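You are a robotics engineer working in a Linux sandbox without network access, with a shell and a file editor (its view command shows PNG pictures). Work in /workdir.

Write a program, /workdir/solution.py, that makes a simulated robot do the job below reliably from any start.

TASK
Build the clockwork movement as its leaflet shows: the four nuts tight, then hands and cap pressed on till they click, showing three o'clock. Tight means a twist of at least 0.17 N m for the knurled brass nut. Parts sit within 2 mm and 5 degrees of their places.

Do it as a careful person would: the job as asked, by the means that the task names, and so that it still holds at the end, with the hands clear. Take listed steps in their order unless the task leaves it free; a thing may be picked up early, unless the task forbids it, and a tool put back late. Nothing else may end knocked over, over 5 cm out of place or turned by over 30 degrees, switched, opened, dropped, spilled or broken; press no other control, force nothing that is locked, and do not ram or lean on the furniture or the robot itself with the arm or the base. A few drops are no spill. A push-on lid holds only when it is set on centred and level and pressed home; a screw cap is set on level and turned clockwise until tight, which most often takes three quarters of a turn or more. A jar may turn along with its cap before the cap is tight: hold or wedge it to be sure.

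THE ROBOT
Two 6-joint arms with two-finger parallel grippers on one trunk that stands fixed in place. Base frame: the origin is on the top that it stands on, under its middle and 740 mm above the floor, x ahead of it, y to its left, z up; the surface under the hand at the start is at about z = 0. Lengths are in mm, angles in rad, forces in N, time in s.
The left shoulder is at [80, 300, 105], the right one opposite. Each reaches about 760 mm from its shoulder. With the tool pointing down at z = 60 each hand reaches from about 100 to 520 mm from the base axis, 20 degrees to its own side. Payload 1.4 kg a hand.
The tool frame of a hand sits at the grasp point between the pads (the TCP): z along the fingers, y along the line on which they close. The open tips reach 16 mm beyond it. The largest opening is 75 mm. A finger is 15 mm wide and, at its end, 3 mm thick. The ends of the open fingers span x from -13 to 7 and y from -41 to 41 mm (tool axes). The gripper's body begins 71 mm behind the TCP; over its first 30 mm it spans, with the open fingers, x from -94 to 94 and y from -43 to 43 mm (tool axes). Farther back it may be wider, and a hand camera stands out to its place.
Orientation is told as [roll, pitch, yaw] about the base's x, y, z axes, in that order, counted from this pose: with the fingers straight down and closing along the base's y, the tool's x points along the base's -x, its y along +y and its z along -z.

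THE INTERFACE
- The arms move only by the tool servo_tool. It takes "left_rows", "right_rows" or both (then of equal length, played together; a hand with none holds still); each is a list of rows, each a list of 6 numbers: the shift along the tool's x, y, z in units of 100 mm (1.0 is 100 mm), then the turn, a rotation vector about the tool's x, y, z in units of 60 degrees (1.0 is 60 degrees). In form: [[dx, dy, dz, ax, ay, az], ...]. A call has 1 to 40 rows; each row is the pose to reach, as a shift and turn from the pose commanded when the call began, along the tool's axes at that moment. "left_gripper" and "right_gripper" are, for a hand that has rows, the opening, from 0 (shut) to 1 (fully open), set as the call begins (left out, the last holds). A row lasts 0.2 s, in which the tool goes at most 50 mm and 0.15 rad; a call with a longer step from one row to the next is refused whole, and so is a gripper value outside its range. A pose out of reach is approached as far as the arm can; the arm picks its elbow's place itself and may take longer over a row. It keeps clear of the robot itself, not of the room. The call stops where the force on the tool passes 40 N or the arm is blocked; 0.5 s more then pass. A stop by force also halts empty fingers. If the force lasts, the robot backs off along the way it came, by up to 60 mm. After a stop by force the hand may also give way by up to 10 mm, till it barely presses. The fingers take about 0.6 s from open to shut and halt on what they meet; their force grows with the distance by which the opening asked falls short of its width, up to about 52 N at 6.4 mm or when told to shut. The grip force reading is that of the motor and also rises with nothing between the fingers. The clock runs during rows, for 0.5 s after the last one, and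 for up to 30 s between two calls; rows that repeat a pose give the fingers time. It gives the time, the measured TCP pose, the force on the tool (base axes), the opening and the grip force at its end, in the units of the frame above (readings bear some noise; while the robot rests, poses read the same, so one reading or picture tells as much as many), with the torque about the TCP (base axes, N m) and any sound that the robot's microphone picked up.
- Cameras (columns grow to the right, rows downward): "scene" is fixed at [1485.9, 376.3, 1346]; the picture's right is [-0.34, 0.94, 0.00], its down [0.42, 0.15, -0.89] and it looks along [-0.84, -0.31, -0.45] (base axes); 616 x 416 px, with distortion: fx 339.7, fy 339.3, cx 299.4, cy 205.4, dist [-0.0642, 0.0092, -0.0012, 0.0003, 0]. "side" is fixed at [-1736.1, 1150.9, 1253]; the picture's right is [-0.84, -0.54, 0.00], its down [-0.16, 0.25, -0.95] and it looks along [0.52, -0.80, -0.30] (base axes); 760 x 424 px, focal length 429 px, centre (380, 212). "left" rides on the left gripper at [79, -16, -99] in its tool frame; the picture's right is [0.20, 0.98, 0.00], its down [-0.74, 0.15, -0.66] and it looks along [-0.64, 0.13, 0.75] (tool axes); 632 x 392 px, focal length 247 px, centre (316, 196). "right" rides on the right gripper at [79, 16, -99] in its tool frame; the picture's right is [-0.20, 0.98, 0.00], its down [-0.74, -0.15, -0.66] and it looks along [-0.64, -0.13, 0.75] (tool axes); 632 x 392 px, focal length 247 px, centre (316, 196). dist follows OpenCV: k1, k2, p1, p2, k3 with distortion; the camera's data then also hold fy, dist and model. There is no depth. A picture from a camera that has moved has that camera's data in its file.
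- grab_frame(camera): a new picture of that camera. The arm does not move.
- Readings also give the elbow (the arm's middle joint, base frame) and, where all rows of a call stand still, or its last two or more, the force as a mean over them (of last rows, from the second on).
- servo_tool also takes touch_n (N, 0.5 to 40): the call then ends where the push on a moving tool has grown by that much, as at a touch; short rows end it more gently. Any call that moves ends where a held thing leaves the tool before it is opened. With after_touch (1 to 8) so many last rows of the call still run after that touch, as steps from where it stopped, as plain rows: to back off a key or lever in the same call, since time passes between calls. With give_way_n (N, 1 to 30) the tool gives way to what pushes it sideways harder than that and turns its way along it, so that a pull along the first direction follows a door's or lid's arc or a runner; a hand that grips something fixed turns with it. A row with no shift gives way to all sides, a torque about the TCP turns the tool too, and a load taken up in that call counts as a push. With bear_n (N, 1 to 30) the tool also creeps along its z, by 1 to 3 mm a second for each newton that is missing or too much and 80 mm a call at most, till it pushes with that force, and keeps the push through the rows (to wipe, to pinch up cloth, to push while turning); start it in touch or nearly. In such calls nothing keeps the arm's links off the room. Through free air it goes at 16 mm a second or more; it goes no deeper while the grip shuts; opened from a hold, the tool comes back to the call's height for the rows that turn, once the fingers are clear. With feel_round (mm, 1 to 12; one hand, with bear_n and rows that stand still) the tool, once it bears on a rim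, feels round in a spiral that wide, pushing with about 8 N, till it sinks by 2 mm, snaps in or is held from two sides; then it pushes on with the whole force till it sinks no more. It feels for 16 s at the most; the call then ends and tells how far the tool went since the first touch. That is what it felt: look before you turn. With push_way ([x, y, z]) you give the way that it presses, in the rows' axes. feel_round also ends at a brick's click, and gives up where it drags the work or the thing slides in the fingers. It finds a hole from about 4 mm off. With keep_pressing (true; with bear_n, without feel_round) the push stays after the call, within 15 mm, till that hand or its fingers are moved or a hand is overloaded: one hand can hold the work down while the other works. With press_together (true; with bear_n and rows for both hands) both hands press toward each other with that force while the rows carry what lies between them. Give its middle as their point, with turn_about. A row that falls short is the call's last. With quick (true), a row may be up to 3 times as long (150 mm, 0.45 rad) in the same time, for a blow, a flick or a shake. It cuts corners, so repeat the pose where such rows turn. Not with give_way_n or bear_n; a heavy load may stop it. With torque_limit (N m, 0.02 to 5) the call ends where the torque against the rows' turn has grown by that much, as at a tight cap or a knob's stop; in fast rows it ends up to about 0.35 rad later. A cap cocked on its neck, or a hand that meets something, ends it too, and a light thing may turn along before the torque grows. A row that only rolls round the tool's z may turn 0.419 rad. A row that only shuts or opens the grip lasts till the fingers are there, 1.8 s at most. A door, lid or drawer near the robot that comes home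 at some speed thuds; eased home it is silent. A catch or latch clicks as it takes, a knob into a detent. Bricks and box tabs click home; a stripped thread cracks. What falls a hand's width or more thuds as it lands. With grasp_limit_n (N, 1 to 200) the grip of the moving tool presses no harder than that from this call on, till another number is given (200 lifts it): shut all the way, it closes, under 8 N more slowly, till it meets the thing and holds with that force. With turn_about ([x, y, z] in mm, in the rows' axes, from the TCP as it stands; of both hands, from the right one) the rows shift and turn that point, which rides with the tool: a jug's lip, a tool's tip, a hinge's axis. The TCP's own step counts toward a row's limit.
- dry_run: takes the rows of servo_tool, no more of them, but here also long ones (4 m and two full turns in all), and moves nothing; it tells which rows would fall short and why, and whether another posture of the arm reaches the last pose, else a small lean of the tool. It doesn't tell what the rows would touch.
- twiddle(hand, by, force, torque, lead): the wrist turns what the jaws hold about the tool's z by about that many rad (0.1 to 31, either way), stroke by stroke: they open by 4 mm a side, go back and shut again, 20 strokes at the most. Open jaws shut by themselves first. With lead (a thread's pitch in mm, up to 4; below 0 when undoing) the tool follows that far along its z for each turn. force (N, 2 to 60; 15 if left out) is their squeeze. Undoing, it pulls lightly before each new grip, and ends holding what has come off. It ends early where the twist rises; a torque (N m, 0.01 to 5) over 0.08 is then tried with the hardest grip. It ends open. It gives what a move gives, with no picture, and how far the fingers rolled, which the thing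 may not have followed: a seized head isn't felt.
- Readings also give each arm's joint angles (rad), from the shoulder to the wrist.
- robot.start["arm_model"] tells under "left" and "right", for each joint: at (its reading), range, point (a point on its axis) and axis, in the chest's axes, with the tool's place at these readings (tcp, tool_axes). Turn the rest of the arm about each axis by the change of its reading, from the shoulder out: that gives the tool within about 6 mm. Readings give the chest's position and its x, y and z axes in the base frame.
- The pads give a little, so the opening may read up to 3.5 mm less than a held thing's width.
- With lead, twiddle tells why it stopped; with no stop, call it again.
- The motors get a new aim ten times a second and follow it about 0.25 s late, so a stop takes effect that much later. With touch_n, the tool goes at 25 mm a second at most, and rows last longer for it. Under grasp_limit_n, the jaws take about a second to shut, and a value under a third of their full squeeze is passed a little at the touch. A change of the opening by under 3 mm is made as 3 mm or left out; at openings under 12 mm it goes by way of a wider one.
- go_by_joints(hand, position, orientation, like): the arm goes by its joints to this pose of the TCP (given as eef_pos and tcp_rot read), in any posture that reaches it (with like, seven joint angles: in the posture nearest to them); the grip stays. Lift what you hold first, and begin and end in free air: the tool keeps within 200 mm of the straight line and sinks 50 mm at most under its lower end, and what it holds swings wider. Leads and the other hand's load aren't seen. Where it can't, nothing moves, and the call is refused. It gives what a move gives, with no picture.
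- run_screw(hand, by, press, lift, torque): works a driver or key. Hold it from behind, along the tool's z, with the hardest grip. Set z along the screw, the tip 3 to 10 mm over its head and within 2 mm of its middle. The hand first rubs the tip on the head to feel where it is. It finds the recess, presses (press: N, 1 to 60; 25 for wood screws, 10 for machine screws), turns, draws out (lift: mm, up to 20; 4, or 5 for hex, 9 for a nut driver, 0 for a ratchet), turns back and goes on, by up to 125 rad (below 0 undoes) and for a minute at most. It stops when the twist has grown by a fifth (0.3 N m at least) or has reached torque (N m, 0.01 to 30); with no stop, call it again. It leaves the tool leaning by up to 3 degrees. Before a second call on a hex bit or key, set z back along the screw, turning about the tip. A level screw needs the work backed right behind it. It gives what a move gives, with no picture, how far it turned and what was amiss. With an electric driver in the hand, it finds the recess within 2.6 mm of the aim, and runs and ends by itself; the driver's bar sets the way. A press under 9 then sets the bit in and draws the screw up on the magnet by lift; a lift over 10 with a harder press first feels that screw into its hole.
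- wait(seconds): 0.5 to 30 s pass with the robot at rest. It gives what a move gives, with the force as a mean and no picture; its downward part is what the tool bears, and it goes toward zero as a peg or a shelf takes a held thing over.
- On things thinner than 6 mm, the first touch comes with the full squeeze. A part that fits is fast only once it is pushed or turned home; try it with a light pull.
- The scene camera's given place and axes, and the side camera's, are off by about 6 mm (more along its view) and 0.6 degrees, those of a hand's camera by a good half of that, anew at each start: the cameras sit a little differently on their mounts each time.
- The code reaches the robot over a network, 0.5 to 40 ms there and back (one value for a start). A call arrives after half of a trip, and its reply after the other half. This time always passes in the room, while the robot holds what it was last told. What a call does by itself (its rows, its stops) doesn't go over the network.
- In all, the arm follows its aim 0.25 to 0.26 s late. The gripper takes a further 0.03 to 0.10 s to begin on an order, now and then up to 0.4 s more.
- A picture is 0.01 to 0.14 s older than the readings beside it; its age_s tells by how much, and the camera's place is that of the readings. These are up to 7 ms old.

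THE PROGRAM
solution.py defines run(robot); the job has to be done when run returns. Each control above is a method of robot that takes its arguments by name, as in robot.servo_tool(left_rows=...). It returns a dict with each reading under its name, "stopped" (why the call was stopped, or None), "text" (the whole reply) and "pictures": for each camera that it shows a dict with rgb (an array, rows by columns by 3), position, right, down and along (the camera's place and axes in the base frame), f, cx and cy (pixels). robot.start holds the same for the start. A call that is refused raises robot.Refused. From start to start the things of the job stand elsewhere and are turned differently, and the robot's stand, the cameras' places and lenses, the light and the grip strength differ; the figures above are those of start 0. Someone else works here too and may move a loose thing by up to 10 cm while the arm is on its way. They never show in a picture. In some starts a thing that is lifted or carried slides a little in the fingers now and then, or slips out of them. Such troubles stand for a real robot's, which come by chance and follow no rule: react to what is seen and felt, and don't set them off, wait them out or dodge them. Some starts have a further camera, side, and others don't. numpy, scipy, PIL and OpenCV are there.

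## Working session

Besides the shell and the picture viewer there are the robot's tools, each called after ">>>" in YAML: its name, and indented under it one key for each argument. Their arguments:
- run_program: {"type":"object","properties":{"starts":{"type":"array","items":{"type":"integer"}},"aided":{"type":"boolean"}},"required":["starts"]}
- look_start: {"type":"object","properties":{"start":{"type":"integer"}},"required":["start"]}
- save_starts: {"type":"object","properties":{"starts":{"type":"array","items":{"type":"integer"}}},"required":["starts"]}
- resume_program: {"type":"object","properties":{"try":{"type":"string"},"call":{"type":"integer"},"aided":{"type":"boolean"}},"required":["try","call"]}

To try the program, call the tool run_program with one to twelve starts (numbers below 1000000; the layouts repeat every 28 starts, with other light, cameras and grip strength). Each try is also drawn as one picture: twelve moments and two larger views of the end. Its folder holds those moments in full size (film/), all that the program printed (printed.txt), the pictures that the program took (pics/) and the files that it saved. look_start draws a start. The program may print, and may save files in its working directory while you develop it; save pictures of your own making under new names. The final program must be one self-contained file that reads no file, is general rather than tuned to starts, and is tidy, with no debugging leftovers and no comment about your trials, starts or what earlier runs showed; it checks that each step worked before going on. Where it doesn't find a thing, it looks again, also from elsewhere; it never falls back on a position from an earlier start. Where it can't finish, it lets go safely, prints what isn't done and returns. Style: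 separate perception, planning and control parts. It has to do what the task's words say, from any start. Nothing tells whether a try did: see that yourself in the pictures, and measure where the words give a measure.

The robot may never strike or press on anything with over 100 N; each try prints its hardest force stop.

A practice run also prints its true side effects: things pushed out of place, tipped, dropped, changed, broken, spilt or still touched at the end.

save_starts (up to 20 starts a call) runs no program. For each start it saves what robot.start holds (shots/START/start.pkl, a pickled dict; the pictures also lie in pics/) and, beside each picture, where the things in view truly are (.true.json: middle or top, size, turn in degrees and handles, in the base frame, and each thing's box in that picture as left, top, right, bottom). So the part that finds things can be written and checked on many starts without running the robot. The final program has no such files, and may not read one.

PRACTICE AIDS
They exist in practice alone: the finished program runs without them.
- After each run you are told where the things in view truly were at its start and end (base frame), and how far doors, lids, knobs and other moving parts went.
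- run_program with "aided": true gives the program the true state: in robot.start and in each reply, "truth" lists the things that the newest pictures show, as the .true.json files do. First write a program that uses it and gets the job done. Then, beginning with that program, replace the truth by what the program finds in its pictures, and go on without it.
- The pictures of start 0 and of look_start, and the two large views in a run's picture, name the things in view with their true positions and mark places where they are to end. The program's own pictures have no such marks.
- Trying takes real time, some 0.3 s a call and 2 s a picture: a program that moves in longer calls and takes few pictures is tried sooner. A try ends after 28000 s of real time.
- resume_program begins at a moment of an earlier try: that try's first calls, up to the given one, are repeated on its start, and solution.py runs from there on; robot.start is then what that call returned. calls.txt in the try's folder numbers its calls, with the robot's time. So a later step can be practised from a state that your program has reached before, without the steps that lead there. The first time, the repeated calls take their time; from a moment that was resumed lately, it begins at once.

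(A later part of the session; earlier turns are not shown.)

```bash
cd /workdir/dev; cat src/00_head* src/30_arm* src/45_plan*
```

```text
"""Builds the clockwork movement with two soft arms and their hand cameras.

Perception fits edge models of the parts to the hand cameras' pictures and, from the
same fits, learns how far each arm truly is from its readings. Planning picks grips
and paths that the arms can reach. Control moves in closed loop and seats each part
by feel. Lengths are in mm, angles in rad, forces in N; poses are 4 x 4 matrices.
"""
from dataclasses import dataclass, replace

import cv2
import numpy as np
from scipy.spatial import ConvexHull
from scipy.spatial.transform import Rotation

# =============================================================================
# Geometry
# =============================================================================

X, Y, Z = np.eye(3)
TOOL_DOWN = np.diag([-1.0, 1.0, -1.0])


def unit(v):
    return v / np.maximum(np.linalg.norm(v, axis=-1, keepdims=True), 1e-12)


def skew(v):
    return np.array([[0, -v[2], v[1]], [v[2], 0, -v[0]], [-v[1], v[0], 0]])


def turn(rotvec):
    angle = np.linalg.norm(rotvec)
    k = skew(rotvec / max(angle, 1e-12))
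    return np.eye(3) + np.sin(angle) * k + (1 - np.cos(angle)) * k @ k


def rotvec(matrix):
    return cv2.Rodrigues(np.ascontiguousarray(matrix))[0].ravel()


def wrap(angle, period=2 * np.pi):
    return (angle + period / 2) % period - period / 2


def pose(position=(0, 0, 0), rotation=np.eye(3)):
    result = np.eye(4)
    result[:3, :3], result[:3, 3] = rotation, position
    return result


def flat(x, y, z, yaw=0.0):
    return pose((x, y, z), turn(Z * yaw))


def inverse(frame):
    return pose(-frame[:3, :3].T @ frame[:3, 3], frame[:3, :3].T)


def carry(frame, points):
    return np.asarray(points, float) @ frame[:3, :3].T + frame[:3, 3]


def nudged(frame, twist):
    """The pose shifted by twist[:3] and turned about its own origin by twist[3:]."""
    return pose(frame[:3, 3] + twist[:3], turn(twist[3:]) @ frame[:3, :3])


def shifted(frame, shift):
    return pose(frame[:3, 3] + shift, frame[:3, :3])


def twist_between(start, end):
    return np.r_[end[:3, 3] - start[:3, 3], rotvec(end[:3, :3] @ start[:3, :3].T)]


def yaw_of(frame):
    return np.arctan2(frame[1, 0] - frame[0, 1], frame[0, 0] + frame[1, 1])


def tilt_of(frame):
    return np.arccos(np.clip(frame[2, 2], -1, 1))


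def spread(shift, angle):
    """Covariance of a twist from its standard deviations (one or three of each)."""
    return np.diag(np.r_[np.broadcast_to(shift, 3), np.broadcast_to(angle, 3)] ** 2)


# =============================================================================
# The arms' linkage
# =============================================================================

class Linkage:
    """An arm as the robot's own model gives it. Works on many postures at once."""

    TURNING = [0, 1, 3, 4, 5, 6]
    MASSES = np.array([1.3, 0.9, 0.46, 0.35, 0.7])

    def __init__(self, start, side):
        model, chest = start["arm_model"][side], np.array(start["chest position"])
        self.at = np.array(model["at"])[self.TURNING]
        self.low, self.high = np.array(model["range"])[self.TURNING].T
        self.points = np.array(model["point"])[self.TURNING] + chest
        self.axes = unit(np.array(model["axis"])[self.TURNING])
        axes = Rotation.from_matrix(np.transpose(model["tool_axes"])).as_matrix()
        self.tool = pose(np.array(model["tcp"]) + chest, axes)
        self.base = self.points[0, :2]

    def chain(self, joints):
        """The tool's pose, and a point on and the direction of each joint's axis."""
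        angles = (np.asarray(joints) - self.at)[..., None, None]
        frame = np.broadcast_to(np.eye(4), angles.shape[:-3] + (4, 4))
        points, axes = [], []
        for k, (point, axis) in enumerate(zip(self.points, self.axes)):
            points.append(frame[..., :3, :3] @ point + frame[..., :3, 3])
            axes.append(frame[..., :3, :3] @ axis)
            cross, angle = skew(axis), angles[..., k, :, :]
            change = np.sin(angle) * cross + (1 - np.cos(angle)) * (cross @ cross)
            step = np.zeros(frame.shape)
            step[..., :3, :3], step[..., :3, 3] = change, -change @ point
            frame = frame + frame @ step
        return frame @ self.tool, np.stack(points, -2), np.stack(axes, -2)

    def tool_at(self, joints):
        return self.chain(joints)[0]

    def motion(self, joints):
        """The tool's pose and its twist per unit of each joint (in columns)."""
        tool, points, axes = self.chain(joints)
        swing = np.cross(axes, tool[..., None, :3, 3] - points)
        return tool, np.swapaxes(np.concatenate([swing, axes], -1), -1, -2)

    def solve(self, targets, seed=None):
        """Joints for these tool poses and how far they are inside their ranges."""
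        targets = np.asarray(targets)
        joints = np.array(np.broadcast_to(self.guess(targets) if seed is None else seed,
                                          targets.shape[:-2] + (6,)))
        scale = np.array([300.0] * 3 + [1.0] * 3)
        for _ in range(25):
            tool, motion = self.motion(joints)
            twist = np.cross(tool[..., :3, :3], targets[..., :3, :3], axis=-2).sum(-1) / 2
            error = np.concatenate([targets[..., :3, 3] - tool[..., :3, 3], twist], -1) / scale
            if np.abs(error).max() < 1e-6:
                break
            motion = motion / scale[:, None]
            back = np.swapaxes(motion, -1, -2)
            step = np.linalg.solve(back @ motion + 1e-4 * np.eye(6), back @ error[..., None])[..., 0]
            joints += step * np.minimum(1, 0.4 / (np.abs(step).max(-1, keepdims=True) + 1e-12))
        margin = np.minimum(joints - self.low, self.high - joints).min(-1)
        return joints, np.where(np.abs(error).max(-1) < 1e-3, margin, -1.0)

    def guess(self, targets):
        offset = targets[..., :2, 3] - self.base
        bearing = np.arctan2(offset[..., 1], offset[..., 0])
        heading = np.arctan2(-targets[..., 0, 1], targets[..., 1, 1])
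        joints = np.zeros(targets.shape[:-2] + (6,)) + (0, 0.3, 1.5, 1.1, np.pi / 2, 0)
        joints[..., 0] = bearing * self.axes[0, 2]
        joints[..., 5] = wrap(heading - bearing) * np.sign(self.axes[5, 2])
        return joints

    def loads(self, joints):
        """Rough torques (N m) of the arm's own weight on its joints."""
        tool, points, axes = self.chain(joints)
        middles = np.r_[(points[1:4] + points[2:5]) / 2, [points[5], carry(tool, (8, 0, -90))]]
        weights = -9.81e-3 * self.MASSES[:, None] * Z
        return np.array([0] + [np.cross(middles[k - 1:] - points[k], weights[k - 1:]).sum(0) @ axes[k]
                               for k in range(1, 6)])
# =============================================================================
# Planning: places, grips and routes
# =============================================================================

WHEEL_LEVEL, FRAME_LEVEL, DIAL_LEVEL = 22.3, 77.0, 80.4
NUT_LOOSE, NUT_TIGHT, NUT_GRIP_LEVEL = 86.0, 80.5, 85.8
HOUR_LEVEL, MINUTE_LEVEL, CAP_LEVEL = 91.6, 100.5, 109.0
JAW_PLAY = 15.0

RAISED = np.array([0, 0.3, 1.35, 1.3, 1.57, 0])
PARK = np.array([-0.45, -0.5, 1.7, 1.45, 1.57, 0])
LOOKOUTS = {"left": [(0.35, -0.35, 1.9, 1.4, 1.45, 0.2), (0.5, -0.3, 1.85, 1.2, 1.3, 1.25),
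                     (0.15, 0.2, 1.35, 1.4, 1.2, 0.65), (-0.15, -0.05, 1.75, 1.05, 1.2, 0.75)],
            "right": [(0.05, -0.3, 1.85, 1.35, 1.6, 0), (0.2, -0.4, 1.95, 1.3, 1.6, -1.45),
                      (0.9, -0.1, 1.6, 1.4, 1.65, -0.15), (0.85, 0.05, 1.7, 1.05, 1.25, 1.7)]}


@dataclass
class Step:
    """One step of the leaflet: how a part is held and where on the back plate it goes."""
    kind: Kind
    holds: list          # the left hand's fingertip points and headings in the part's frame
    width: float         # of the part between the pads
    lift: float          # frees it from what it waits on
    seats: list          # its like poses on the back plate
    gates: tuple         # heights of the pin tips that it has to pass, from the top
    grip: object = None  # the grip that was last used for it
    fast: bool = False   # whether it is screwed tight or has clicked

    @property
    def entry(self):
        return self.gates[0] - self.seats[0][2, 3]


def on_axis(height, headings=np.arange(24) * np.pi / 12):
    return [(Z * height, heading) for heading in headings]


def like_seats(kind, at, height, yaw=0.0):
    count = kind.symmetry or 8
    return [flat(*at, height, yaw + k * 2 * np.pi / count) for k in range(count)]


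def leaflet():
    steps = [Step(kind, on_axis(max(36, kind.face + 4.5)), 11.7, 32,
                  like_seats(kind, PINS[kind.name], WHEEL_LEVEL),
                  (PIN_TOP if any(PINS[kind.name]) else ARBOR_TOP,)) for kind in WHEELS]
    steps.append(Step(FRONT_PLATE, on_axis(5.2), 19.6, 25,
                      like_seats(FRONT_PLATE, (0, 0), FRAME_LEVEL), (ARBOR_TOP, STUD_TOP)))
    steps += [Step(NUT, on_axis(3.0), 23.5, 22, like_seats(NUT, STUDS[k], NUT_LOOSE), (STUD_TOP,))
              for k in (0, 3, 1, 2)]
    across_ring = [(np.r_[polar(51.8, angle), 3.5], angle + side * np.pi / 2)
                   for angle in np.radians(np.arange(15, 346, 15)) for side in (1, -1)]
    steps.append(Step(DIAL, across_ring, 19.5, 22, [flat(0, 0, DIAL_LEVEL)], (FRAME_LEVEL + 10,)))
    pointer_in_view = on_axis(2.5, np.radians([-7, 150, 165, 180, 195, 210]))
    steps.append(Step(HOUR_HAND, pointer_in_view, 14.2, 22,
                      [flat(0, 0, HOUR_LEVEL, -np.pi / 2)], (ARBOR_TOP,)))
    steps.append(Step(MINUTE_HAND, pointer_in_view, 12.4, 22,
                      [flat(0, 0, MINUTE_LEVEL)], (ARBOR_TOP,)))
    steps.append(Step(CAP, on_axis(2.5), 13.0, 22, like_seats(CAP, (0, 0), CAP_LEVEL), (ARBOR_TOP,)))
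    return steps


def tool_pose(point, heading, tilt):
    """A tool with its fingertips at a point, leaning toward its heading by the tilt."""
    rotation = turn(Z * heading) @ turn(-Y * tilt) @ TOOL_DOWN
    return pose(point - rotation @ (4 * np.sin(tilt) - 1, 0, TIP), rotation)


def box(x, y, z):
    return np.array([(a, b, c) for a in x for b in y for c in z], float)


def gripper_solids(opening):
    """The corners and the face planes of the convex pieces of a gripper."""
    pieces = [box((-94, 20), (-46, 46), (-130, -71)), box((20, 96), (-42, 42), (-125, -80)),
              box((-64, 14), (-opening / 2 - 26, opening / 2 + 26), (-71, -52))]
    for side in (1, -1):
        tip, knee, root = finger_corners(opening, side)
        pieces += [np.r_[tip + (0, 0, TIP - FINGER[0][0]), knee], np.r_[knee, root]]
    planes = [np.unique(ConvexHull(piece).equations.round(5), axis=0) for piece in pieces]
    return np.concatenate(pieces), planes


def chain_of_balls(corners, radius):
    points = np.concatenate([np.linspace(a, b, 2 + int(np.linalg.norm(np.subtract(b, a)) / 25))
                             for a, b in zip(corners, corners[1:])])
    return np.c_[points, np.full(len(points), radius)]


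def longest_run(flags):
    """The slice of the longest unbroken run of true values."""
    changes = np.flatnonzero(np.diff(np.r_[0, flags, 0])).reshape(-1, 2)
    return slice(*max(changes, key=np.ptp, default=(0, 0)))


@dataclass
class Grip:
    hand: object
    part: Body
    tool: np.ndarray     # the tool's pose in the part's frame
    base: Body           # what takes the part; None for the table
    seat: np.ndarray     # the part's pose on the base
    score: float

    def place(self):
        return self.base.frame @ self.seat if self.base else self.seat

    def offset(self):
        """The part's twist from its place."""
        return twist_between(self.place(), self.part.frame)

    def over_place(self, height, yaw=0.0):
        """The tool's pose that holds the part so high over its place, and so turned."""
        return self.place() @ flat(0, 0, height, yaw) @ inverse(self.part.local)


class Planner:
    """Finds tool poses and routes that the arms reach and that keep off other things."""

    MAST = chain_of_balls([(-20, 0, 0), (-20, 0, 400)], 32)

    def __init__(self, scene, hands):
        self.scene, self.hands = scene, hands

    def obstacles(self, hand, without=()):
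        """Balls (x, y, z, radius) that stand for the parts and the rest of the robot."""
        balls = [self.MAST]
        for part in self.scene.known:
            if part not in without:
                balls.append(np.c_[carry(part.frame, part.kind.balls[:, :3]), part.kind.balls[:, 3]])
        for other in self.hands:
            tool, joints, _ = other.linkage.chain(other.tool.joints if other is hand else PARK)
            balls.append(chain_of_balls([(*other.linkage.base, 0), joints[0], joints[1]], 42))
            if other is not hand:
                balls.append(chain_of_balls([*joints[1:], tool[:3, 3]], 45))
                balls.append(chain_of_balls(carry(tool, [(-70, 0, -95), (70, 0, -95)]), 45))
        return np.concatenate(balls)

    @staticmethod
    def clearance(tools, opening, obstacles, load=None):
        """How far a gripper at these poses, and its load (kind, pose in the tool), keep off."""
        corners, planes = gripper_solids(opening)
        gaps = []
        for tool in tools:
            points = carry(inverse(tool), obstacles[:, :3])
            near = np.linalg.norm(points - (0, 0, -60), axis=1) < 150 + obstacles[:, 3]
            gap = 50.0
            for faces in planes:
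                outside = (points[near] @ faces[:, :3].T + faces[:, 3]).max(1) - obstacles[near, 3]
                gap = outside.min(initial=gap)
            if load:
                kind, held = load
                points = carry(inverse(held), points)
                near = np.linalg.norm(points, axis=1) < kind.bulk + 25 + obstacles[:, 3]
                gap = (kind.shape.distance(points[near]) - obstacles[near, 3]).min(initial=gap)
            gaps.append(min(gap, carry(tool, corners)[:, 2].min() + 10))
        return np.array(gaps)

    @staticmethod
    def raised(linkage, joints, height):
        """A posture with the tool so much higher, leaning outward as little as it can."""
        tool = linkage.tool_at(joints)
        outward = np.r_[unit(tool[:2, 3] - linkage.base), 0]
        tools = [nudged(tool, np.r_[Z * height, np.cross(outward, Z) * lean])
                 for lean in np.arange(0, 0.9, 0.07)]
        postures, margins = linkage.solve(tools, joints)
        return postures[np.argmax(np.minimum(margins, 0.04))]

    def route(self, hand, goal, opening):
        """Postures that lead to a goal posture over the things in between."""
        linkage, start = hand.linkage, hand.tool.true_joints()
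        obstacles = self.obstacles(hand, [hand.held])
        load = (hand.held.kind, hand.held.local) if hand.held else None
        ends = self.clearance(linkage.tool_at([start, goal]), opening, obstacles, load)
        heights = (0, 20, 45, 75, 115)
        ups = [[self.raised(linkage, end, height) if height else end for height in heights]
               for end in (start, goal)]
        best = -np.inf, None
        for a, b in sorted(np.ndindex(5, 5), key=sum):
            corners = [start, ups[0][a], ups[1][b], goal]
            lengths = [np.abs(q - p).max() for p, q in zip(corners, corners[1:])]
            tools = linkage.tool_at(np.concatenate([
                np.linspace(p, q, 2 + int(length / 0.04))
                for p, q, length in zip(corners, corners[1:], lengths)]))
            wanted = 18.0
            for end, gap in zip(tools[[0, -1]], ends):
                aside = np.linalg.norm(tools[:, :2, 3] - end[:2, 3], axis=1)
                aside += 60 * np.linalg.norm(tools[:, :3, :3] - end[:3, :3], axis=(1, 2))
                wanted = np.minimum(wanted, gap - 2 + 0.2 * aside)
            spare = (self.clearance(tools, opening, obstacles, load) - wanted).min()
            if spare > best[0]:
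                best = spare, corners[1:]
            if spare >= 0:
                break
        self.spare = best[0]  #D
        return best[1]

    def choose_grip(self, step, parts):
        """The best of these parts, the hand and the grip to carry out a step, or None."""
        grips = [self.best_grip(hand, part, step) for hand in self.hands for part in parts]
        return max(filter(None, grips), key=lambda grip: grip.score, default=None)

    def best_grip(self, hand, part, step):
        linkage, frame, base = hand.linkage, part.frame, self.scene.plate.frame
        mirror = 1 if hand.side == "left" else -1
        grips = np.array([tool_pose(point * (1, mirror, 1), heading * mirror, tilt)
                          for point, heading in step.holds for tilt in np.arange(0, 0.75, 0.08)])
        tilts, entry = np.arccos(np.clip(-grips[:, 2, 2], -1, 1)), step.entry + 11

        def ease(start, height, wanted):
            tools = start @ grips[wanted]
            joints, margin = linkage.solve([tools, pose(Z * height) @ tools])
            result = np.full(len(grips), -np.inf)
            margin = margin.min(0)
            result[wanted] = np.where(margin > 0.02, 30 * np.minimum(margin, 0.14)
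                                      - 0.8 * np.abs(joints[0, :, 5]), -np.inf)
            return result

        taking = ease(frame, step.lift, np.ones(len(grips), bool))
        reachable = np.isfinite(taking)
        if not reachable.any():
            return None
        bounds = np.array([taking + ease(base @ seat, entry, reachable) - 9 * tilts
                           for seat in step.seats])
        obstacles, best = self.obstacles(hand, [part]), None
        for index in np.argsort(-bounds, axis=None)[:300]:
            k, n = np.unravel_index(index, bounds.shape)
            if bounds[k, n] == -np.inf or best and best.score >= bounds[k, n] + 9:
                break
            tools = [shifted(start @ grips[n], Z * z)
                     for start, height in ((frame, step.lift), (base @ step.seats[k], entry))
                     for z in np.linspace(0, height, 4)]
            gap = self.clearance(tools, step.width + JAW_PLAY, obstacles).min()
            score = bounds[k, n] + min(gap, 9) + 3 * min(gap - 3, 0)
            if best is None or score > best.score:
                best = Grip(hand, part, grips[n], self.scene.plate, step.seats[k], score)
                best.note = "%s gap %.1f tilt %.2f score %.1f" % (hand.side, gap, tilts[n], score)  #D
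        return best

    def choose_stroke(self, part, point, opening):
        """The hand that best works round a point from above, its headings and its tilt."""
        options = []
        for hand in self.hands:
            offset = point[:2] - hand.linkage.base
            headings = np.arctan2(offset[1], offset[0]) + np.linspace(1.68, -1.68, 25)
            obstacles = self.obstacles(hand, [part, self.scene.plate, *self.scene.of_kind(FRONT_PLATE)])
            for tilt in np.arange(0, 0.6, 0.08):
                tools = np.array([tool_pose(point, heading, tilt) for heading in headings])
                free = hand.linkage.solve([tools, pose(Z * 10) @ tools])[1].min(0) > 0.04
                free &= self.clearance(tools, opening, obstacles) > 4
                run = headings[longest_run(free)]
                options.append((len(run) - 14 * tilt, hand, run, tilt))
        return max(options, key=lambda option: option[0])[1:]
```

```bash
cd /workdir/dev; cat src/50_hand* src/60_job*
```

```text
# =============================================================================
# Control: one arm with its gripper and camera
# =============================================================================

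class Mishap(Exception):
    """Something went wrong that another attempt may mend."""


class Hand:
    """Moves a tool to true poses. Its aim is kept as joints, in the readings' terms."""

    # Friction leaves the joints behind their aims by an amount that depends on the way
    # they came, so a precise pose is always entered from above with this run-up.
    RUN_UP = np.array([12, 0, 0, 0, 20, 20]) * 1e-3
    RUN_UP_HEIGHT = 7.0
    STIFFNESS = np.array([80.0, 80.0, 80.0, 40.0, 10.0, 10.0])   # of the joints, N m / rad

    def __init__(self, robot, side, belief):
        self.robot, self.side = robot, side
        self.linkage = Linkage(robot.start, side)
        self.tool = Tool(belief, self.linkage)
        self.read(robot.start)
        self.lead = np.zeros(6)
        self.aim = self.tool.joints.copy()
        self.held = None
        data = robot.start["pictures"][side]
        camera = pose(data["position"], Rotation.from_matrix(
            np.c_[data["right"], data["down"], data["along"]]).as_matrix())
        mount = inverse(self.linkage.tool_at(self.tool.joints)) @ camera
        self.camera = Body(belief, None, mount, spread(3.2, 0.004), self.tool)

    def reading(self, name):
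        return np.array(self.reply[f"{self.side}_{name}"])

    def read(self, reply):
        """Takes the joints from both their own readings and the tool's."""
        self.reply = reply
        rotation = Rotation.from_euler("xyz", self.reading("tcp_rot")).as_matrix() @ TOOL_DOWN
        joints = self.reading("joint angles")[Linkage.TURNING]
        tool, motion = self.linkage.motion(joints)
        excess = twist_between(tool, pose(self.reading("eef_pos"), rotation))
        gain = motion.T @ np.linalg.inv(motion @ motion.T + spread(0.15, 1e-3) / 0.5e-3 ** 2)
        self.tool.follow(joints + gain @ excess)
        self.opening = float(self.reading("width"))

    def heard(self, *sounds):
        return any(sound in str(self.reply.get("heard")) for sound in sounds)

    def shoot(self):
        return Shot(self, self.robot.grab_frame(camera=self.side)["pictures"][self.side])

    @property
    def posture(self):
        """The true joints that the arm is aimed at."""
        return self.aim - self.lead + self.tool.deviation(self.tool.loads)

    @property
    def goal(self):
        return self.linkage.tool_at(self.posture)

    def aim_for(self, posture):
        return self.tool.as_read(posture) + self.lead

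    def play(self, aims, opening=None, **options):
        """Sends rows of aims. Tells whether they ran to their end or met a limit asked for."""
        if opening is not None:
            options[f"{self.side}_gripper"] = float(np.clip(opening / FULL_OPENING, 0, 1))
        for first in range(0, len(aims), 40):
            path = np.array([self.aim, *aims[first:first + 40]])
            tools = self.linkage.tool_at(path)
            rows = [np.r_[step[:3, 3] / 100, rotvec(step[:3, :3]) * 3 / np.pi].tolist()
                    for step in inverse(tools[0]) @ tools[1:]]
            self.read(self.robot.servo_tool(**{f"{self.side}_rows": rows}, **options))
            stop = self.reply["stopped"] or next((key for key in self.reply if "out of reach" in key), "")
            self.aim = self.aim_after_stop(path, stop) if stop else path[-1]
            note_call(self)  #D
            if "asked" in stop:
                return False
            if stop:
                raise Mishap(stop)
        return True

    def aim_after_stop(self, path, stop):
        """After a touch the aim lies on its path, abreast of the tool; else at the tool."""
        if "row's line" not in stop:
            return self.tool.joints.copy()
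        aims = np.concatenate([np.linspace(a, b, 30) for a, b in zip(path, path[1:])])
        offsets = self.linkage.tool_at(aims)[:, :3, 3] - self.reading("eef_pos")
        return aims[np.linalg.norm(offsets, axis=1).argmin()]

    def follow(self, postures, speed=30.0, **options):
        """Goes through true postures, easing in and out; speed is in mm a row."""
        corners = np.array([self.posture, *postures])
        fine = np.concatenate([np.linspace(a, b, 12, endpoint=False)
                               for a, b in zip(corners, corners[1:])] + [corners[-1:]])
        tools = self.linkage.tool_at(fine)
        shifts = np.linalg.norm(np.diff(tools[:, :3, 3], axis=0), axis=1)
        turns = np.linalg.norm(np.diff(tools[:, :3, :3], axis=0), axis=(1, 2)) / np.sqrt(2)
        way = np.r_[0, np.cumsum(np.maximum(shifts / speed, turns / min(0.11, speed / 150)))]
        count = int(np.ceil(1.2 * way[-1])) + 1
        share = np.arange(1, count + 1) / count
        marks = (share - 0.2 * np.sin(2 * np.pi * share) / (2 * np.pi)) * way[-1]
        steps = np.transpose([np.interp(marks, way, joint) for joint in fine.T])
        return self.play([self.aim_for(step) for step in [*steps, steps[-1]]], **options)

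    def line_to(self, target, speed=12.0, **options):
        """Moves the tool straight to a true pose."""
        start = self.goal
        twist = twist_between(start, target)
        count = 1 + int(max(np.linalg.norm(twist[:3]) / 15, np.linalg.norm(twist[3:]) / 0.1))
        poses = [nudged(start, twist * k / count) for k in range(1, count + 1)]
        return self.follow(self.linkage.solve(poses, self.posture)[0], speed, **options)

    def rise(self, height, speed=12.0, **options):
        return self.line_to(shifted(self.goal, Z * height), speed, **options)

    def sweep(self, tools, pause=0, **options):
        """Goes through true poses, one a row, after a pause for the fingers."""
        aims = [self.aim_for(posture) for posture in self.linkage.solve(tools)[0]]
        return self.play([self.aim] * pause + aims, **options)

    def take_up_sag(self, share):
        self.lead += share * (self.aim - self.tool.joints - self.lead)

    def settle(self, target, probe=(0, 0, TIP), tolerance=0.6):
        """Brings a point of the tool precisely to its place in a target pose."""
        posture, above = self.linkage.solve([target, shifted(target, Z * self.RUN_UP_HEIGHT)],
                                            self.posture)[0]
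        run_up = above - posture + self.RUN_UP
        misses = []  #D
        for gain in (0.9, 0.6, 0.5, 0.5, 0.5, 0.0):
            aim = self.aim_for(posture)
            way = np.linspace(self.aim, aim + run_up, 2 + int(np.abs(aim - self.aim).max() / 0.04))
            self.play([*way[1:], *(aim + run_up * share for share in (1, 0.66, 0.33, 0, 0))])
            miss = carry(self.tool.frame, probe) - carry(target, probe)
            misses.append(miss.round(1))  #D
            if np.linalg.norm(miss[:2]) < tolerance and abs(miss[2]) < 2 * tolerance:
                break
            self.take_up_sag(gain)
        log("    settle", self.robot.n, *misses)  #D

    def press(self, probe, most, way):
        """Pushes down with a point of the tool, harder and harder, till something snaps in.

        The aim is set as far beyond the pose as each joint gives under such a push, so
        that the push is straight. Tells whether the snap came within this force and way.
        """
        tool, motion = self.linkage.motion(self.tool.true_joints())
        give = -(transport(tool[:3, 3], carry(tool, probe)) @ motion)[2] / 1000 / self.STIFFNESS
        rest, snapped = self.tool.joints + self.lead, False
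        for force in np.arange(4, most + 1, 4):
            self.play([rest + give * (force - less) for less in (2.5, 1, 0, 0)])
            snapped = self.heard("snap", "click")
            log("    press", self.robot.n, force, tw(twist_between(tool, self.tool.frame)), self.reading("contact_force"), self.opening)  #D
            if snapped or tool[2, 3] - self.tool.frame[2, 3] > way:
                break
        for share in (0.3, 0.0):
            self.play([*np.linspace(self.aim, self.tool.joints + self.lead + give * force * share, 4)[1:]])
            snapped |= self.heard("snap", "click")
            log("    eased", self.robot.n, tw(twist_between(tool, self.tool.frame)), self.reading("contact_force"), self.opening)  #D
        return snapped

    def grip(self, opening, rows=3, **options):
        return self.play([self.aim] * rows, opening, **options)
# =============================================================================
# Control: the job
# =============================================================================

PRESSED = (HOUR_HAND, MINUTE_HAND, CAP)
TIGHT_TWIST = 0.25


class Job:
    """Works through the leaflet, one part after the other."""

    def __init__(self, robot):
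        self.robot, self.belief = robot, Belief()
        self.hands = [Hand(robot, side, self.belief) for side in ("left", "right")]
        self.scene = Scene(self.belief)
        self.planner = Planner(self.scene, self.hands)
        self.plate, self.steps = self.scene.plate, leaflet()
        self.busy = None

    # ------------------------------------------------------------------ moving

    def park(self):
        if self.busy:
            self.busy.follow(self.planner.route(self.busy, PARK, self.busy.opening))
        self.busy = None

    def go(self, hand, posture, opening=None):
        """Takes a hand to a posture, after the other one has made room."""
        if hand is not self.busy:
            self.park()
        self.busy = hand
        route = self.planner.route(hand, posture, hand.opening if opening is None else opening)
        hand.follow(route, opening=opening)
        hand.take_up_sag(0.7)

    def travel(self, hand, target, opening=None):
        posture, margin = hand.linkage.solve(target)
        if margin < 0:
            raise Mishap("a pose is out of reach")
        self.go(hand, posture, opening)
        log("    travel", self.robot.n, "spare %.1f" % self.planner.spare, tw(twist_between(target, hand.tool.frame)))  #D

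    # ------------------------------------------------------------------ looking

    def look(self, hand, needed=(), sought=()):
        """Measures the parts in a new picture. Returns the needed ones that it lacks."""
        shot, scene, seen = hand.shoot(), self.scene, []
        note_before(self, shot)  #D
        msg = []  #D
        if hand.held:
            hand.held.loosen(spread(0.5, 0.01))
        for part in sorted(scene.known, key=lambda part: -part.kind.radius):
            if part in needed or scene.in_view(shot, part) > 0.3:
                if scene.observe(shot, part):
                    seen.append(part)
                msg.append("%s%s %.2f/%d/%.0f" % ("" if part in seen else "!!", part.kind.name[:6], part.last[0].support, part.last[0].count, part.last[1]))  #D
        seen += [part.parent for part in seen if part.kind in (FRONT_PLATE, DIAL)]
        lacking = [part for part in needed if part not in seen and not scene.observe_near(shot, part)]
        msg += ["NEAR %s %s %.2f" % (part.kind.name, part not in lacking, part.last[0].support) for part in needed if part not in seen]  #D
        for part in sought:
            if not part.sightings and scene.search(shot, part):
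                msg.append("+%s %.2f" % (part.kind.name, max(t[3].support for t in scene.trials)))  #D
                pass  #D
        note_look(self, shot, msg, any(part not in seen for part in needed) or bool(sought))  #D
        return lacking

    def survey(self):
        """Calibrates both cameras and looks over the table for the whole kit."""
        for hand in self.hands:
            self.scene.calibrate_mount(Shot(hand, self.robot.start["pictures"][hand.side]))
        for hand in self.hands:
            hand.follow([RAISED])
            for k, posture in enumerate(LOOKOUTS[hand.side]):
                hand.follow([np.array(posture)], opening=0)
                kinds = [BACK_PLATE] + (WHEELS * (self.plate.sightings > 0) if hand.side == "left"
                                        else [FRONT_PLATE, DIAL] + KIT[8:] * (k > 0))
                self.look(hand, sought=[part for part in self.scene.parts if part.kind in kinds])
            hand.follow([PARK])

    def find(self, parts):
        """Looks for parts from all lookouts, and then again from beside them."""
        side = "left" if parts[0].kind in (BACK_PLATE, *WHEELS) else "right"
        for change in (0, (0.25, 0.1, 0, -0.1, 0, 0.3), (-0.25, 0.15, -0.1, 0, 0.1, -0.3)):
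            for hand in sorted(self.hands, key=lambda hand: hand.side != side):
                for posture in LOOKOUTS[hand.side]:
                    self.go(hand, np.add(posture, change), 0)
                    self.look(hand, sought=parts)
                    if any(part.sightings for part in parts):
                        return
        raise Mishap(f"the {parts[0].kind.name} is nowhere to be seen")

    # ------------------------------------------------------------------ taking and placing

    def plan(self, step):
        if not self.plate.sightings:
            self.find([self.plate])
        loose = [part for part in self.scene.of_kind(step.kind) if part.parent is None]
        if not any(part.sightings for part in loose):
            self.find(loose)
        step.grip = self.planner.choose_grip(step, [part for part in loose if part.sightings])
        if step.grip is None:
            raise Mishap(f"the {step.kind.name} is out of reach")
        log(step.kind.name, step.grip.note)  #D

    def take(self, step):
        """Closes the fingers on a part, after a look whether it is still there."""
        grip = step.grip
        hand, part, expected = grip.hand, grip.part, grip.part.frame
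        self.travel(hand, shifted(expected @ grip.tool, Z * step.lift), step.width + JAW_PLAY)
        if self.look(hand, [part]):
            self.scene.forget(part)
            self.look(hand, sought=[part])
        if not part.sightings or np.linalg.norm(twist_between(expected, part.frame)[:3]) > 12:
            raise Mishap(f"the {part.kind.name} has been moved")
        hand.settle(shifted(part.frame @ grip.tool, Z * (step.lift - 8)), tolerance=1.0)
        hand.rise(8 - step.lift, 6)
        above = hand.tool.frame[2, 3] - (part.frame @ grip.tool)[2, 3]
        log("    at grip", tw(twist_between(part.frame @ grip.tool, hand.tool.frame)))  #D
        if above > 5:
            raise Mishap("something is in the fingers' way")
        if above > 0.8:
            hand.rise(-above, 3)
        hand.grip(0)
        log("    width", hand.opening, tw(twist_between(part.frame @ grip.tool, hand.tool.frame)))  #D
        if abs(hand.opening - step.width) > 2.8:
            raise Mishap(f"the fingers did not close on the {part.kind.name}")
        part.hand_over(hand.tool, spread(1.0, (0.02, 0.02, 0.1)))
        hand.held = part

    def look_with_load(self, grip):
        lacking = self.look(grip.hand, list(filter(None, (grip.base, grip.part))))
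        if grip.base in lacking:
            self.scene.forget(grip.base)
            raise Mishap("the back plate has been moved")

    def enter(self, grip, entry):
        """Brings a held part over the tips of its pins and a little way down them."""
        hand = grip.hand
        self.travel(hand, grip.over_place(entry + 11))
        for _ in range(4):
            self.look_with_load(grip)
            hand.settle(grip.over_place(entry + 3), grip.part.local[:3, 3])
            hand.rise(-11, 3)
            report(self, "gate", grip)  #D
            if grip.offset()[2] < entry - 2.5:
                return
            hand.rise(12)
        raise Mishap(f"the {grip.part.kind.name} does not go on its pin")

    def lower(self, grip, height, slack):
        """Slides a held part down to this height over its place, wiggling it if it sticks."""
        hand = grip.hand
        way = grip.offset()[2] - height
        if way > 8:
            hand.rise(4 - way, 5, touch_n=10)
        hand.rise(max(height - grip.offset()[2] - 4, -10), 3)
        report(self, "lowered", grip)  #D
        for reach in (1.0, 2.0, 3.5):
            if grip.offset()[2] < height + slack:
                return
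            yaw, level = reach * 2 / max(grip.part.kind.radius, 30), grip.offset()[2]
            hand.line_to(grip.over_place(level + 3), 4)
            self.look_with_load(grip)
            hand.sweep([grip.over_place(level - 4, yaw * np.sin(phase))
                        for phase in np.linspace(0, 2 * np.pi, 17)])
            hand.line_to(grip.over_place(max(height - 4, grip.offset()[2] - 10)), 3)
            report(self, "wiggled", grip)  #D
        if grip.offset()[2] >= height + slack:
            raise Mishap(f"the {grip.part.kind.name} sticks on its way down")

    def let_go(self, step, grip):
        hand, part = grip.hand, grip.part
        grip.tool = inverse(part.local)
        part.hand_over(grip.base, spread(0.7, (0.01, 0.01, 0.06)))
        hand.held = None
        hand.grip(step.width + JAW_PLAY - 2)
        hand.rise(max(step.entry - 15, 22) if grip.base else step.lift)
        self.look(hand, [part])
        report(self, "released", grip)  #D

    def place(self, step):
        """Fetches the part of a step and sets it in its place."""
        self.plan(step)
        grip = step.grip
        self.take(step)
        self.origin = grip.part.frame
        grip.hand.rise(step.lift, 6)
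        self.look(grip.hand, [grip.part])
        log("    in tool", tw(twist_between(inverse(grip.tool), grip.part.local)))  #D
        self.enter(grip, step.entry)
        for gate in step.gates[1:]:
            level = gate - grip.seat[2, 3]
            grip.hand.line_to(grip.over_place(level + 4), 5, touch_n=10)
            self.look_with_load(grip)
            grip.hand.line_to(grip.over_place(level + 3), 3)
        self.lower(grip, 0, 5.0 if step.kind in PRESSED else 2.0)
        if step.kind in PRESSED:
            step.fast = grip.hand.press(grip.part.local[:3, 3], 28, 6)
        self.let_go(step, grip)

    def put_back(self, step):
        """Returns a held part to where it was taken from."""
        grip = replace(step.grip, base=None, seat=self.origin)
        hand = grip.hand
        if np.linalg.norm(step.grip.offset()[:2]) < 8:
            hand.rise(max(step.entry + 8 - step.grip.offset()[2], 0), 6)
        self.enter(grip, step.lift - 8)
        self.lower(grip, 0, 4.0)
        self.let_go(step, grip)

    def recover(self, step):
        """Gets the busy hand empty and clear of things after a mishap."""
        hand = self.busy
        if hand is None:
            return
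        if hand.held and hand.opening < step.width - 4:
            self.scene.forget(hand.held)
            hand.held = None
        if hand.held:
            self.put_back(step)
        else:
            hand.grip(max(hand.opening, step.width) + 8)
            hand.follow([self.planner.raised(hand.linkage, hand.posture, 35)], 12)

    # ------------------------------------------------------------------ making fast

    def tighten(self, step):
        """Runs a nut down stroke by stroke till a second, slow stroke proves it tight."""
        nut, opening = step.grip.part, 36.0

        def axis(height=0.0):
            return carry(self.plate.frame, (*step.grip.seat[:2, 3], NUT_GRIP_LEVEL + height))

        def heading():
            return middle + wrap(yaw_of(hand.goal @ pose(rotation=TOOL_DOWN)) - middle)

        def arc(start, end, pace, sink=0.0):
            shares = np.linspace(0, 1, 2 + int(abs(end - start) / pace))[1:]
            return [tool_pose(axis(-sink * share), start + (end - start) * share, tilt)
                    for share in shares]

        def stroke(start, end, pace):
            hand.sweep(arc(heading(), start, 0.14), 2, opening=opening)
            free = hand.sweep(arc(start, end, pace, 1.0), 3, opening=0, torque_limit=TIGHT_TWIST)
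            log("    stroke", self.robot.n, free, "%.2f" % (start - heading()), "tip", (carry(hand.tool.frame, (4 * np.sin(tilt) - 1, 0, TIP)) - axis()).round(1), hand.reading("contact_force"), hand.reading("moment"), hand.opening)  #D
            if abs(hand.opening - step.width) > 2.8:
                raise Mishap("the fingers lost the nut")
            return not free and start - heading() < 0.2, start - heading()

        hand, headings, tilt = self.planner.choose_stroke(nut, axis(), opening)
        if len(headings) < 5:
            raise Mishap("a nut is out of reach")
        first, middle, last = headings[0], headings.mean(), headings[-1]
        log("  tighten", hand.side, "stroke %.2f tilt %.2f" % (first - last, tilt))  #D
        self.travel(hand, tool_pose(axis(24), middle, tilt), opening)
        self.look(hand, [self.plate])
        hand.settle(tool_pose(axis(16), middle, tilt), tolerance=1.0)
        hand.rise(-16, 6)
        turned = 0.0
        while turned < 55 and not step.fast:
            _, angle = stroke(first, last, 0.14)
            turned += max(angle, 0.5)
            if hand.reply["stopped"]:
                step.fast = stroke(middle, max(middle - 0.6, last), 0.03)[0]
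        hand.grip(opening)
        hand.line_to(tool_pose(axis(22), heading(), tilt))
        step.grip.seat = flat(*step.grip.seat[:2, 3], NUT_TIGHT)
        nut.reset(self.plate, step.grip.seat, spread((0.5, 0.5, 2.5), 0.01))
        self.look(hand, [nut])
        log("    nut at", nut.local[:3, 3], "turned %.1f" % turned)  #D

    def press_from_above(self, step):
        """Presses a hand's hub, with the arbor between the fingertips, or the cap's top."""
        part = step.grip.part
        opening, top = (0.0, 12.0) if step.kind is CAP else (7.5, 8.0)

        def point(height):
            return carry(self.plate.frame, Z * (part.local[2, 3] + top + height))

        hand, headings, tilt = self.planner.choose_stroke(part, point(20), opening)
        if not len(headings):
            raise Mishap(f"the {part.kind.name} is out of reach")
        heading, clear = headings.mean(), max(ARBOR_TOP + 3 - part.local[2, 3] - top, 4)
        self.travel(hand, tool_pose(point(clear + 10), heading, tilt), opening)
        self.look(hand, [self.plate])
        hand.settle(tool_pose(point(clear), heading, tilt))
        hand.rise(-clear - 2, 3)
        step.fast = hand.press((0, 0, TIP), 32, 8)
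        hand.rise(clear + 18, 6)
        part.loosen(spread((0.2, 0.2, 2), 0.03))
        self.look(hand, [part])
        report(self, "pressed", step.grip)  #D

    # ------------------------------------------------------------------ the leaflet

    def is_placed(self, step):
        return step.grip is not None and step.grip.part.parent is self.plate

    def carry_out(self, step):
        for _ in range(6):
            try:
                if not self.is_placed(step):
                    self.place(step)
                if step.kind is NUT and not step.fast:
                    self.tighten(step)
                if step.kind in PRESSED and not step.fast:
                    self.press_from_above(step)
                if step.fast or step.kind not in (NUT, *PRESSED):
                    return
            except Mishap as mishap:
                print(f"{step.kind.name}: {mishap}")
                log("MISHAP", self.robot.n, mishap); save_state(self, "m%d" % self.robot.n)  #D
                self.recover(step)
        raise Mishap(f"the {step.kind.name} could not be fitted")
```

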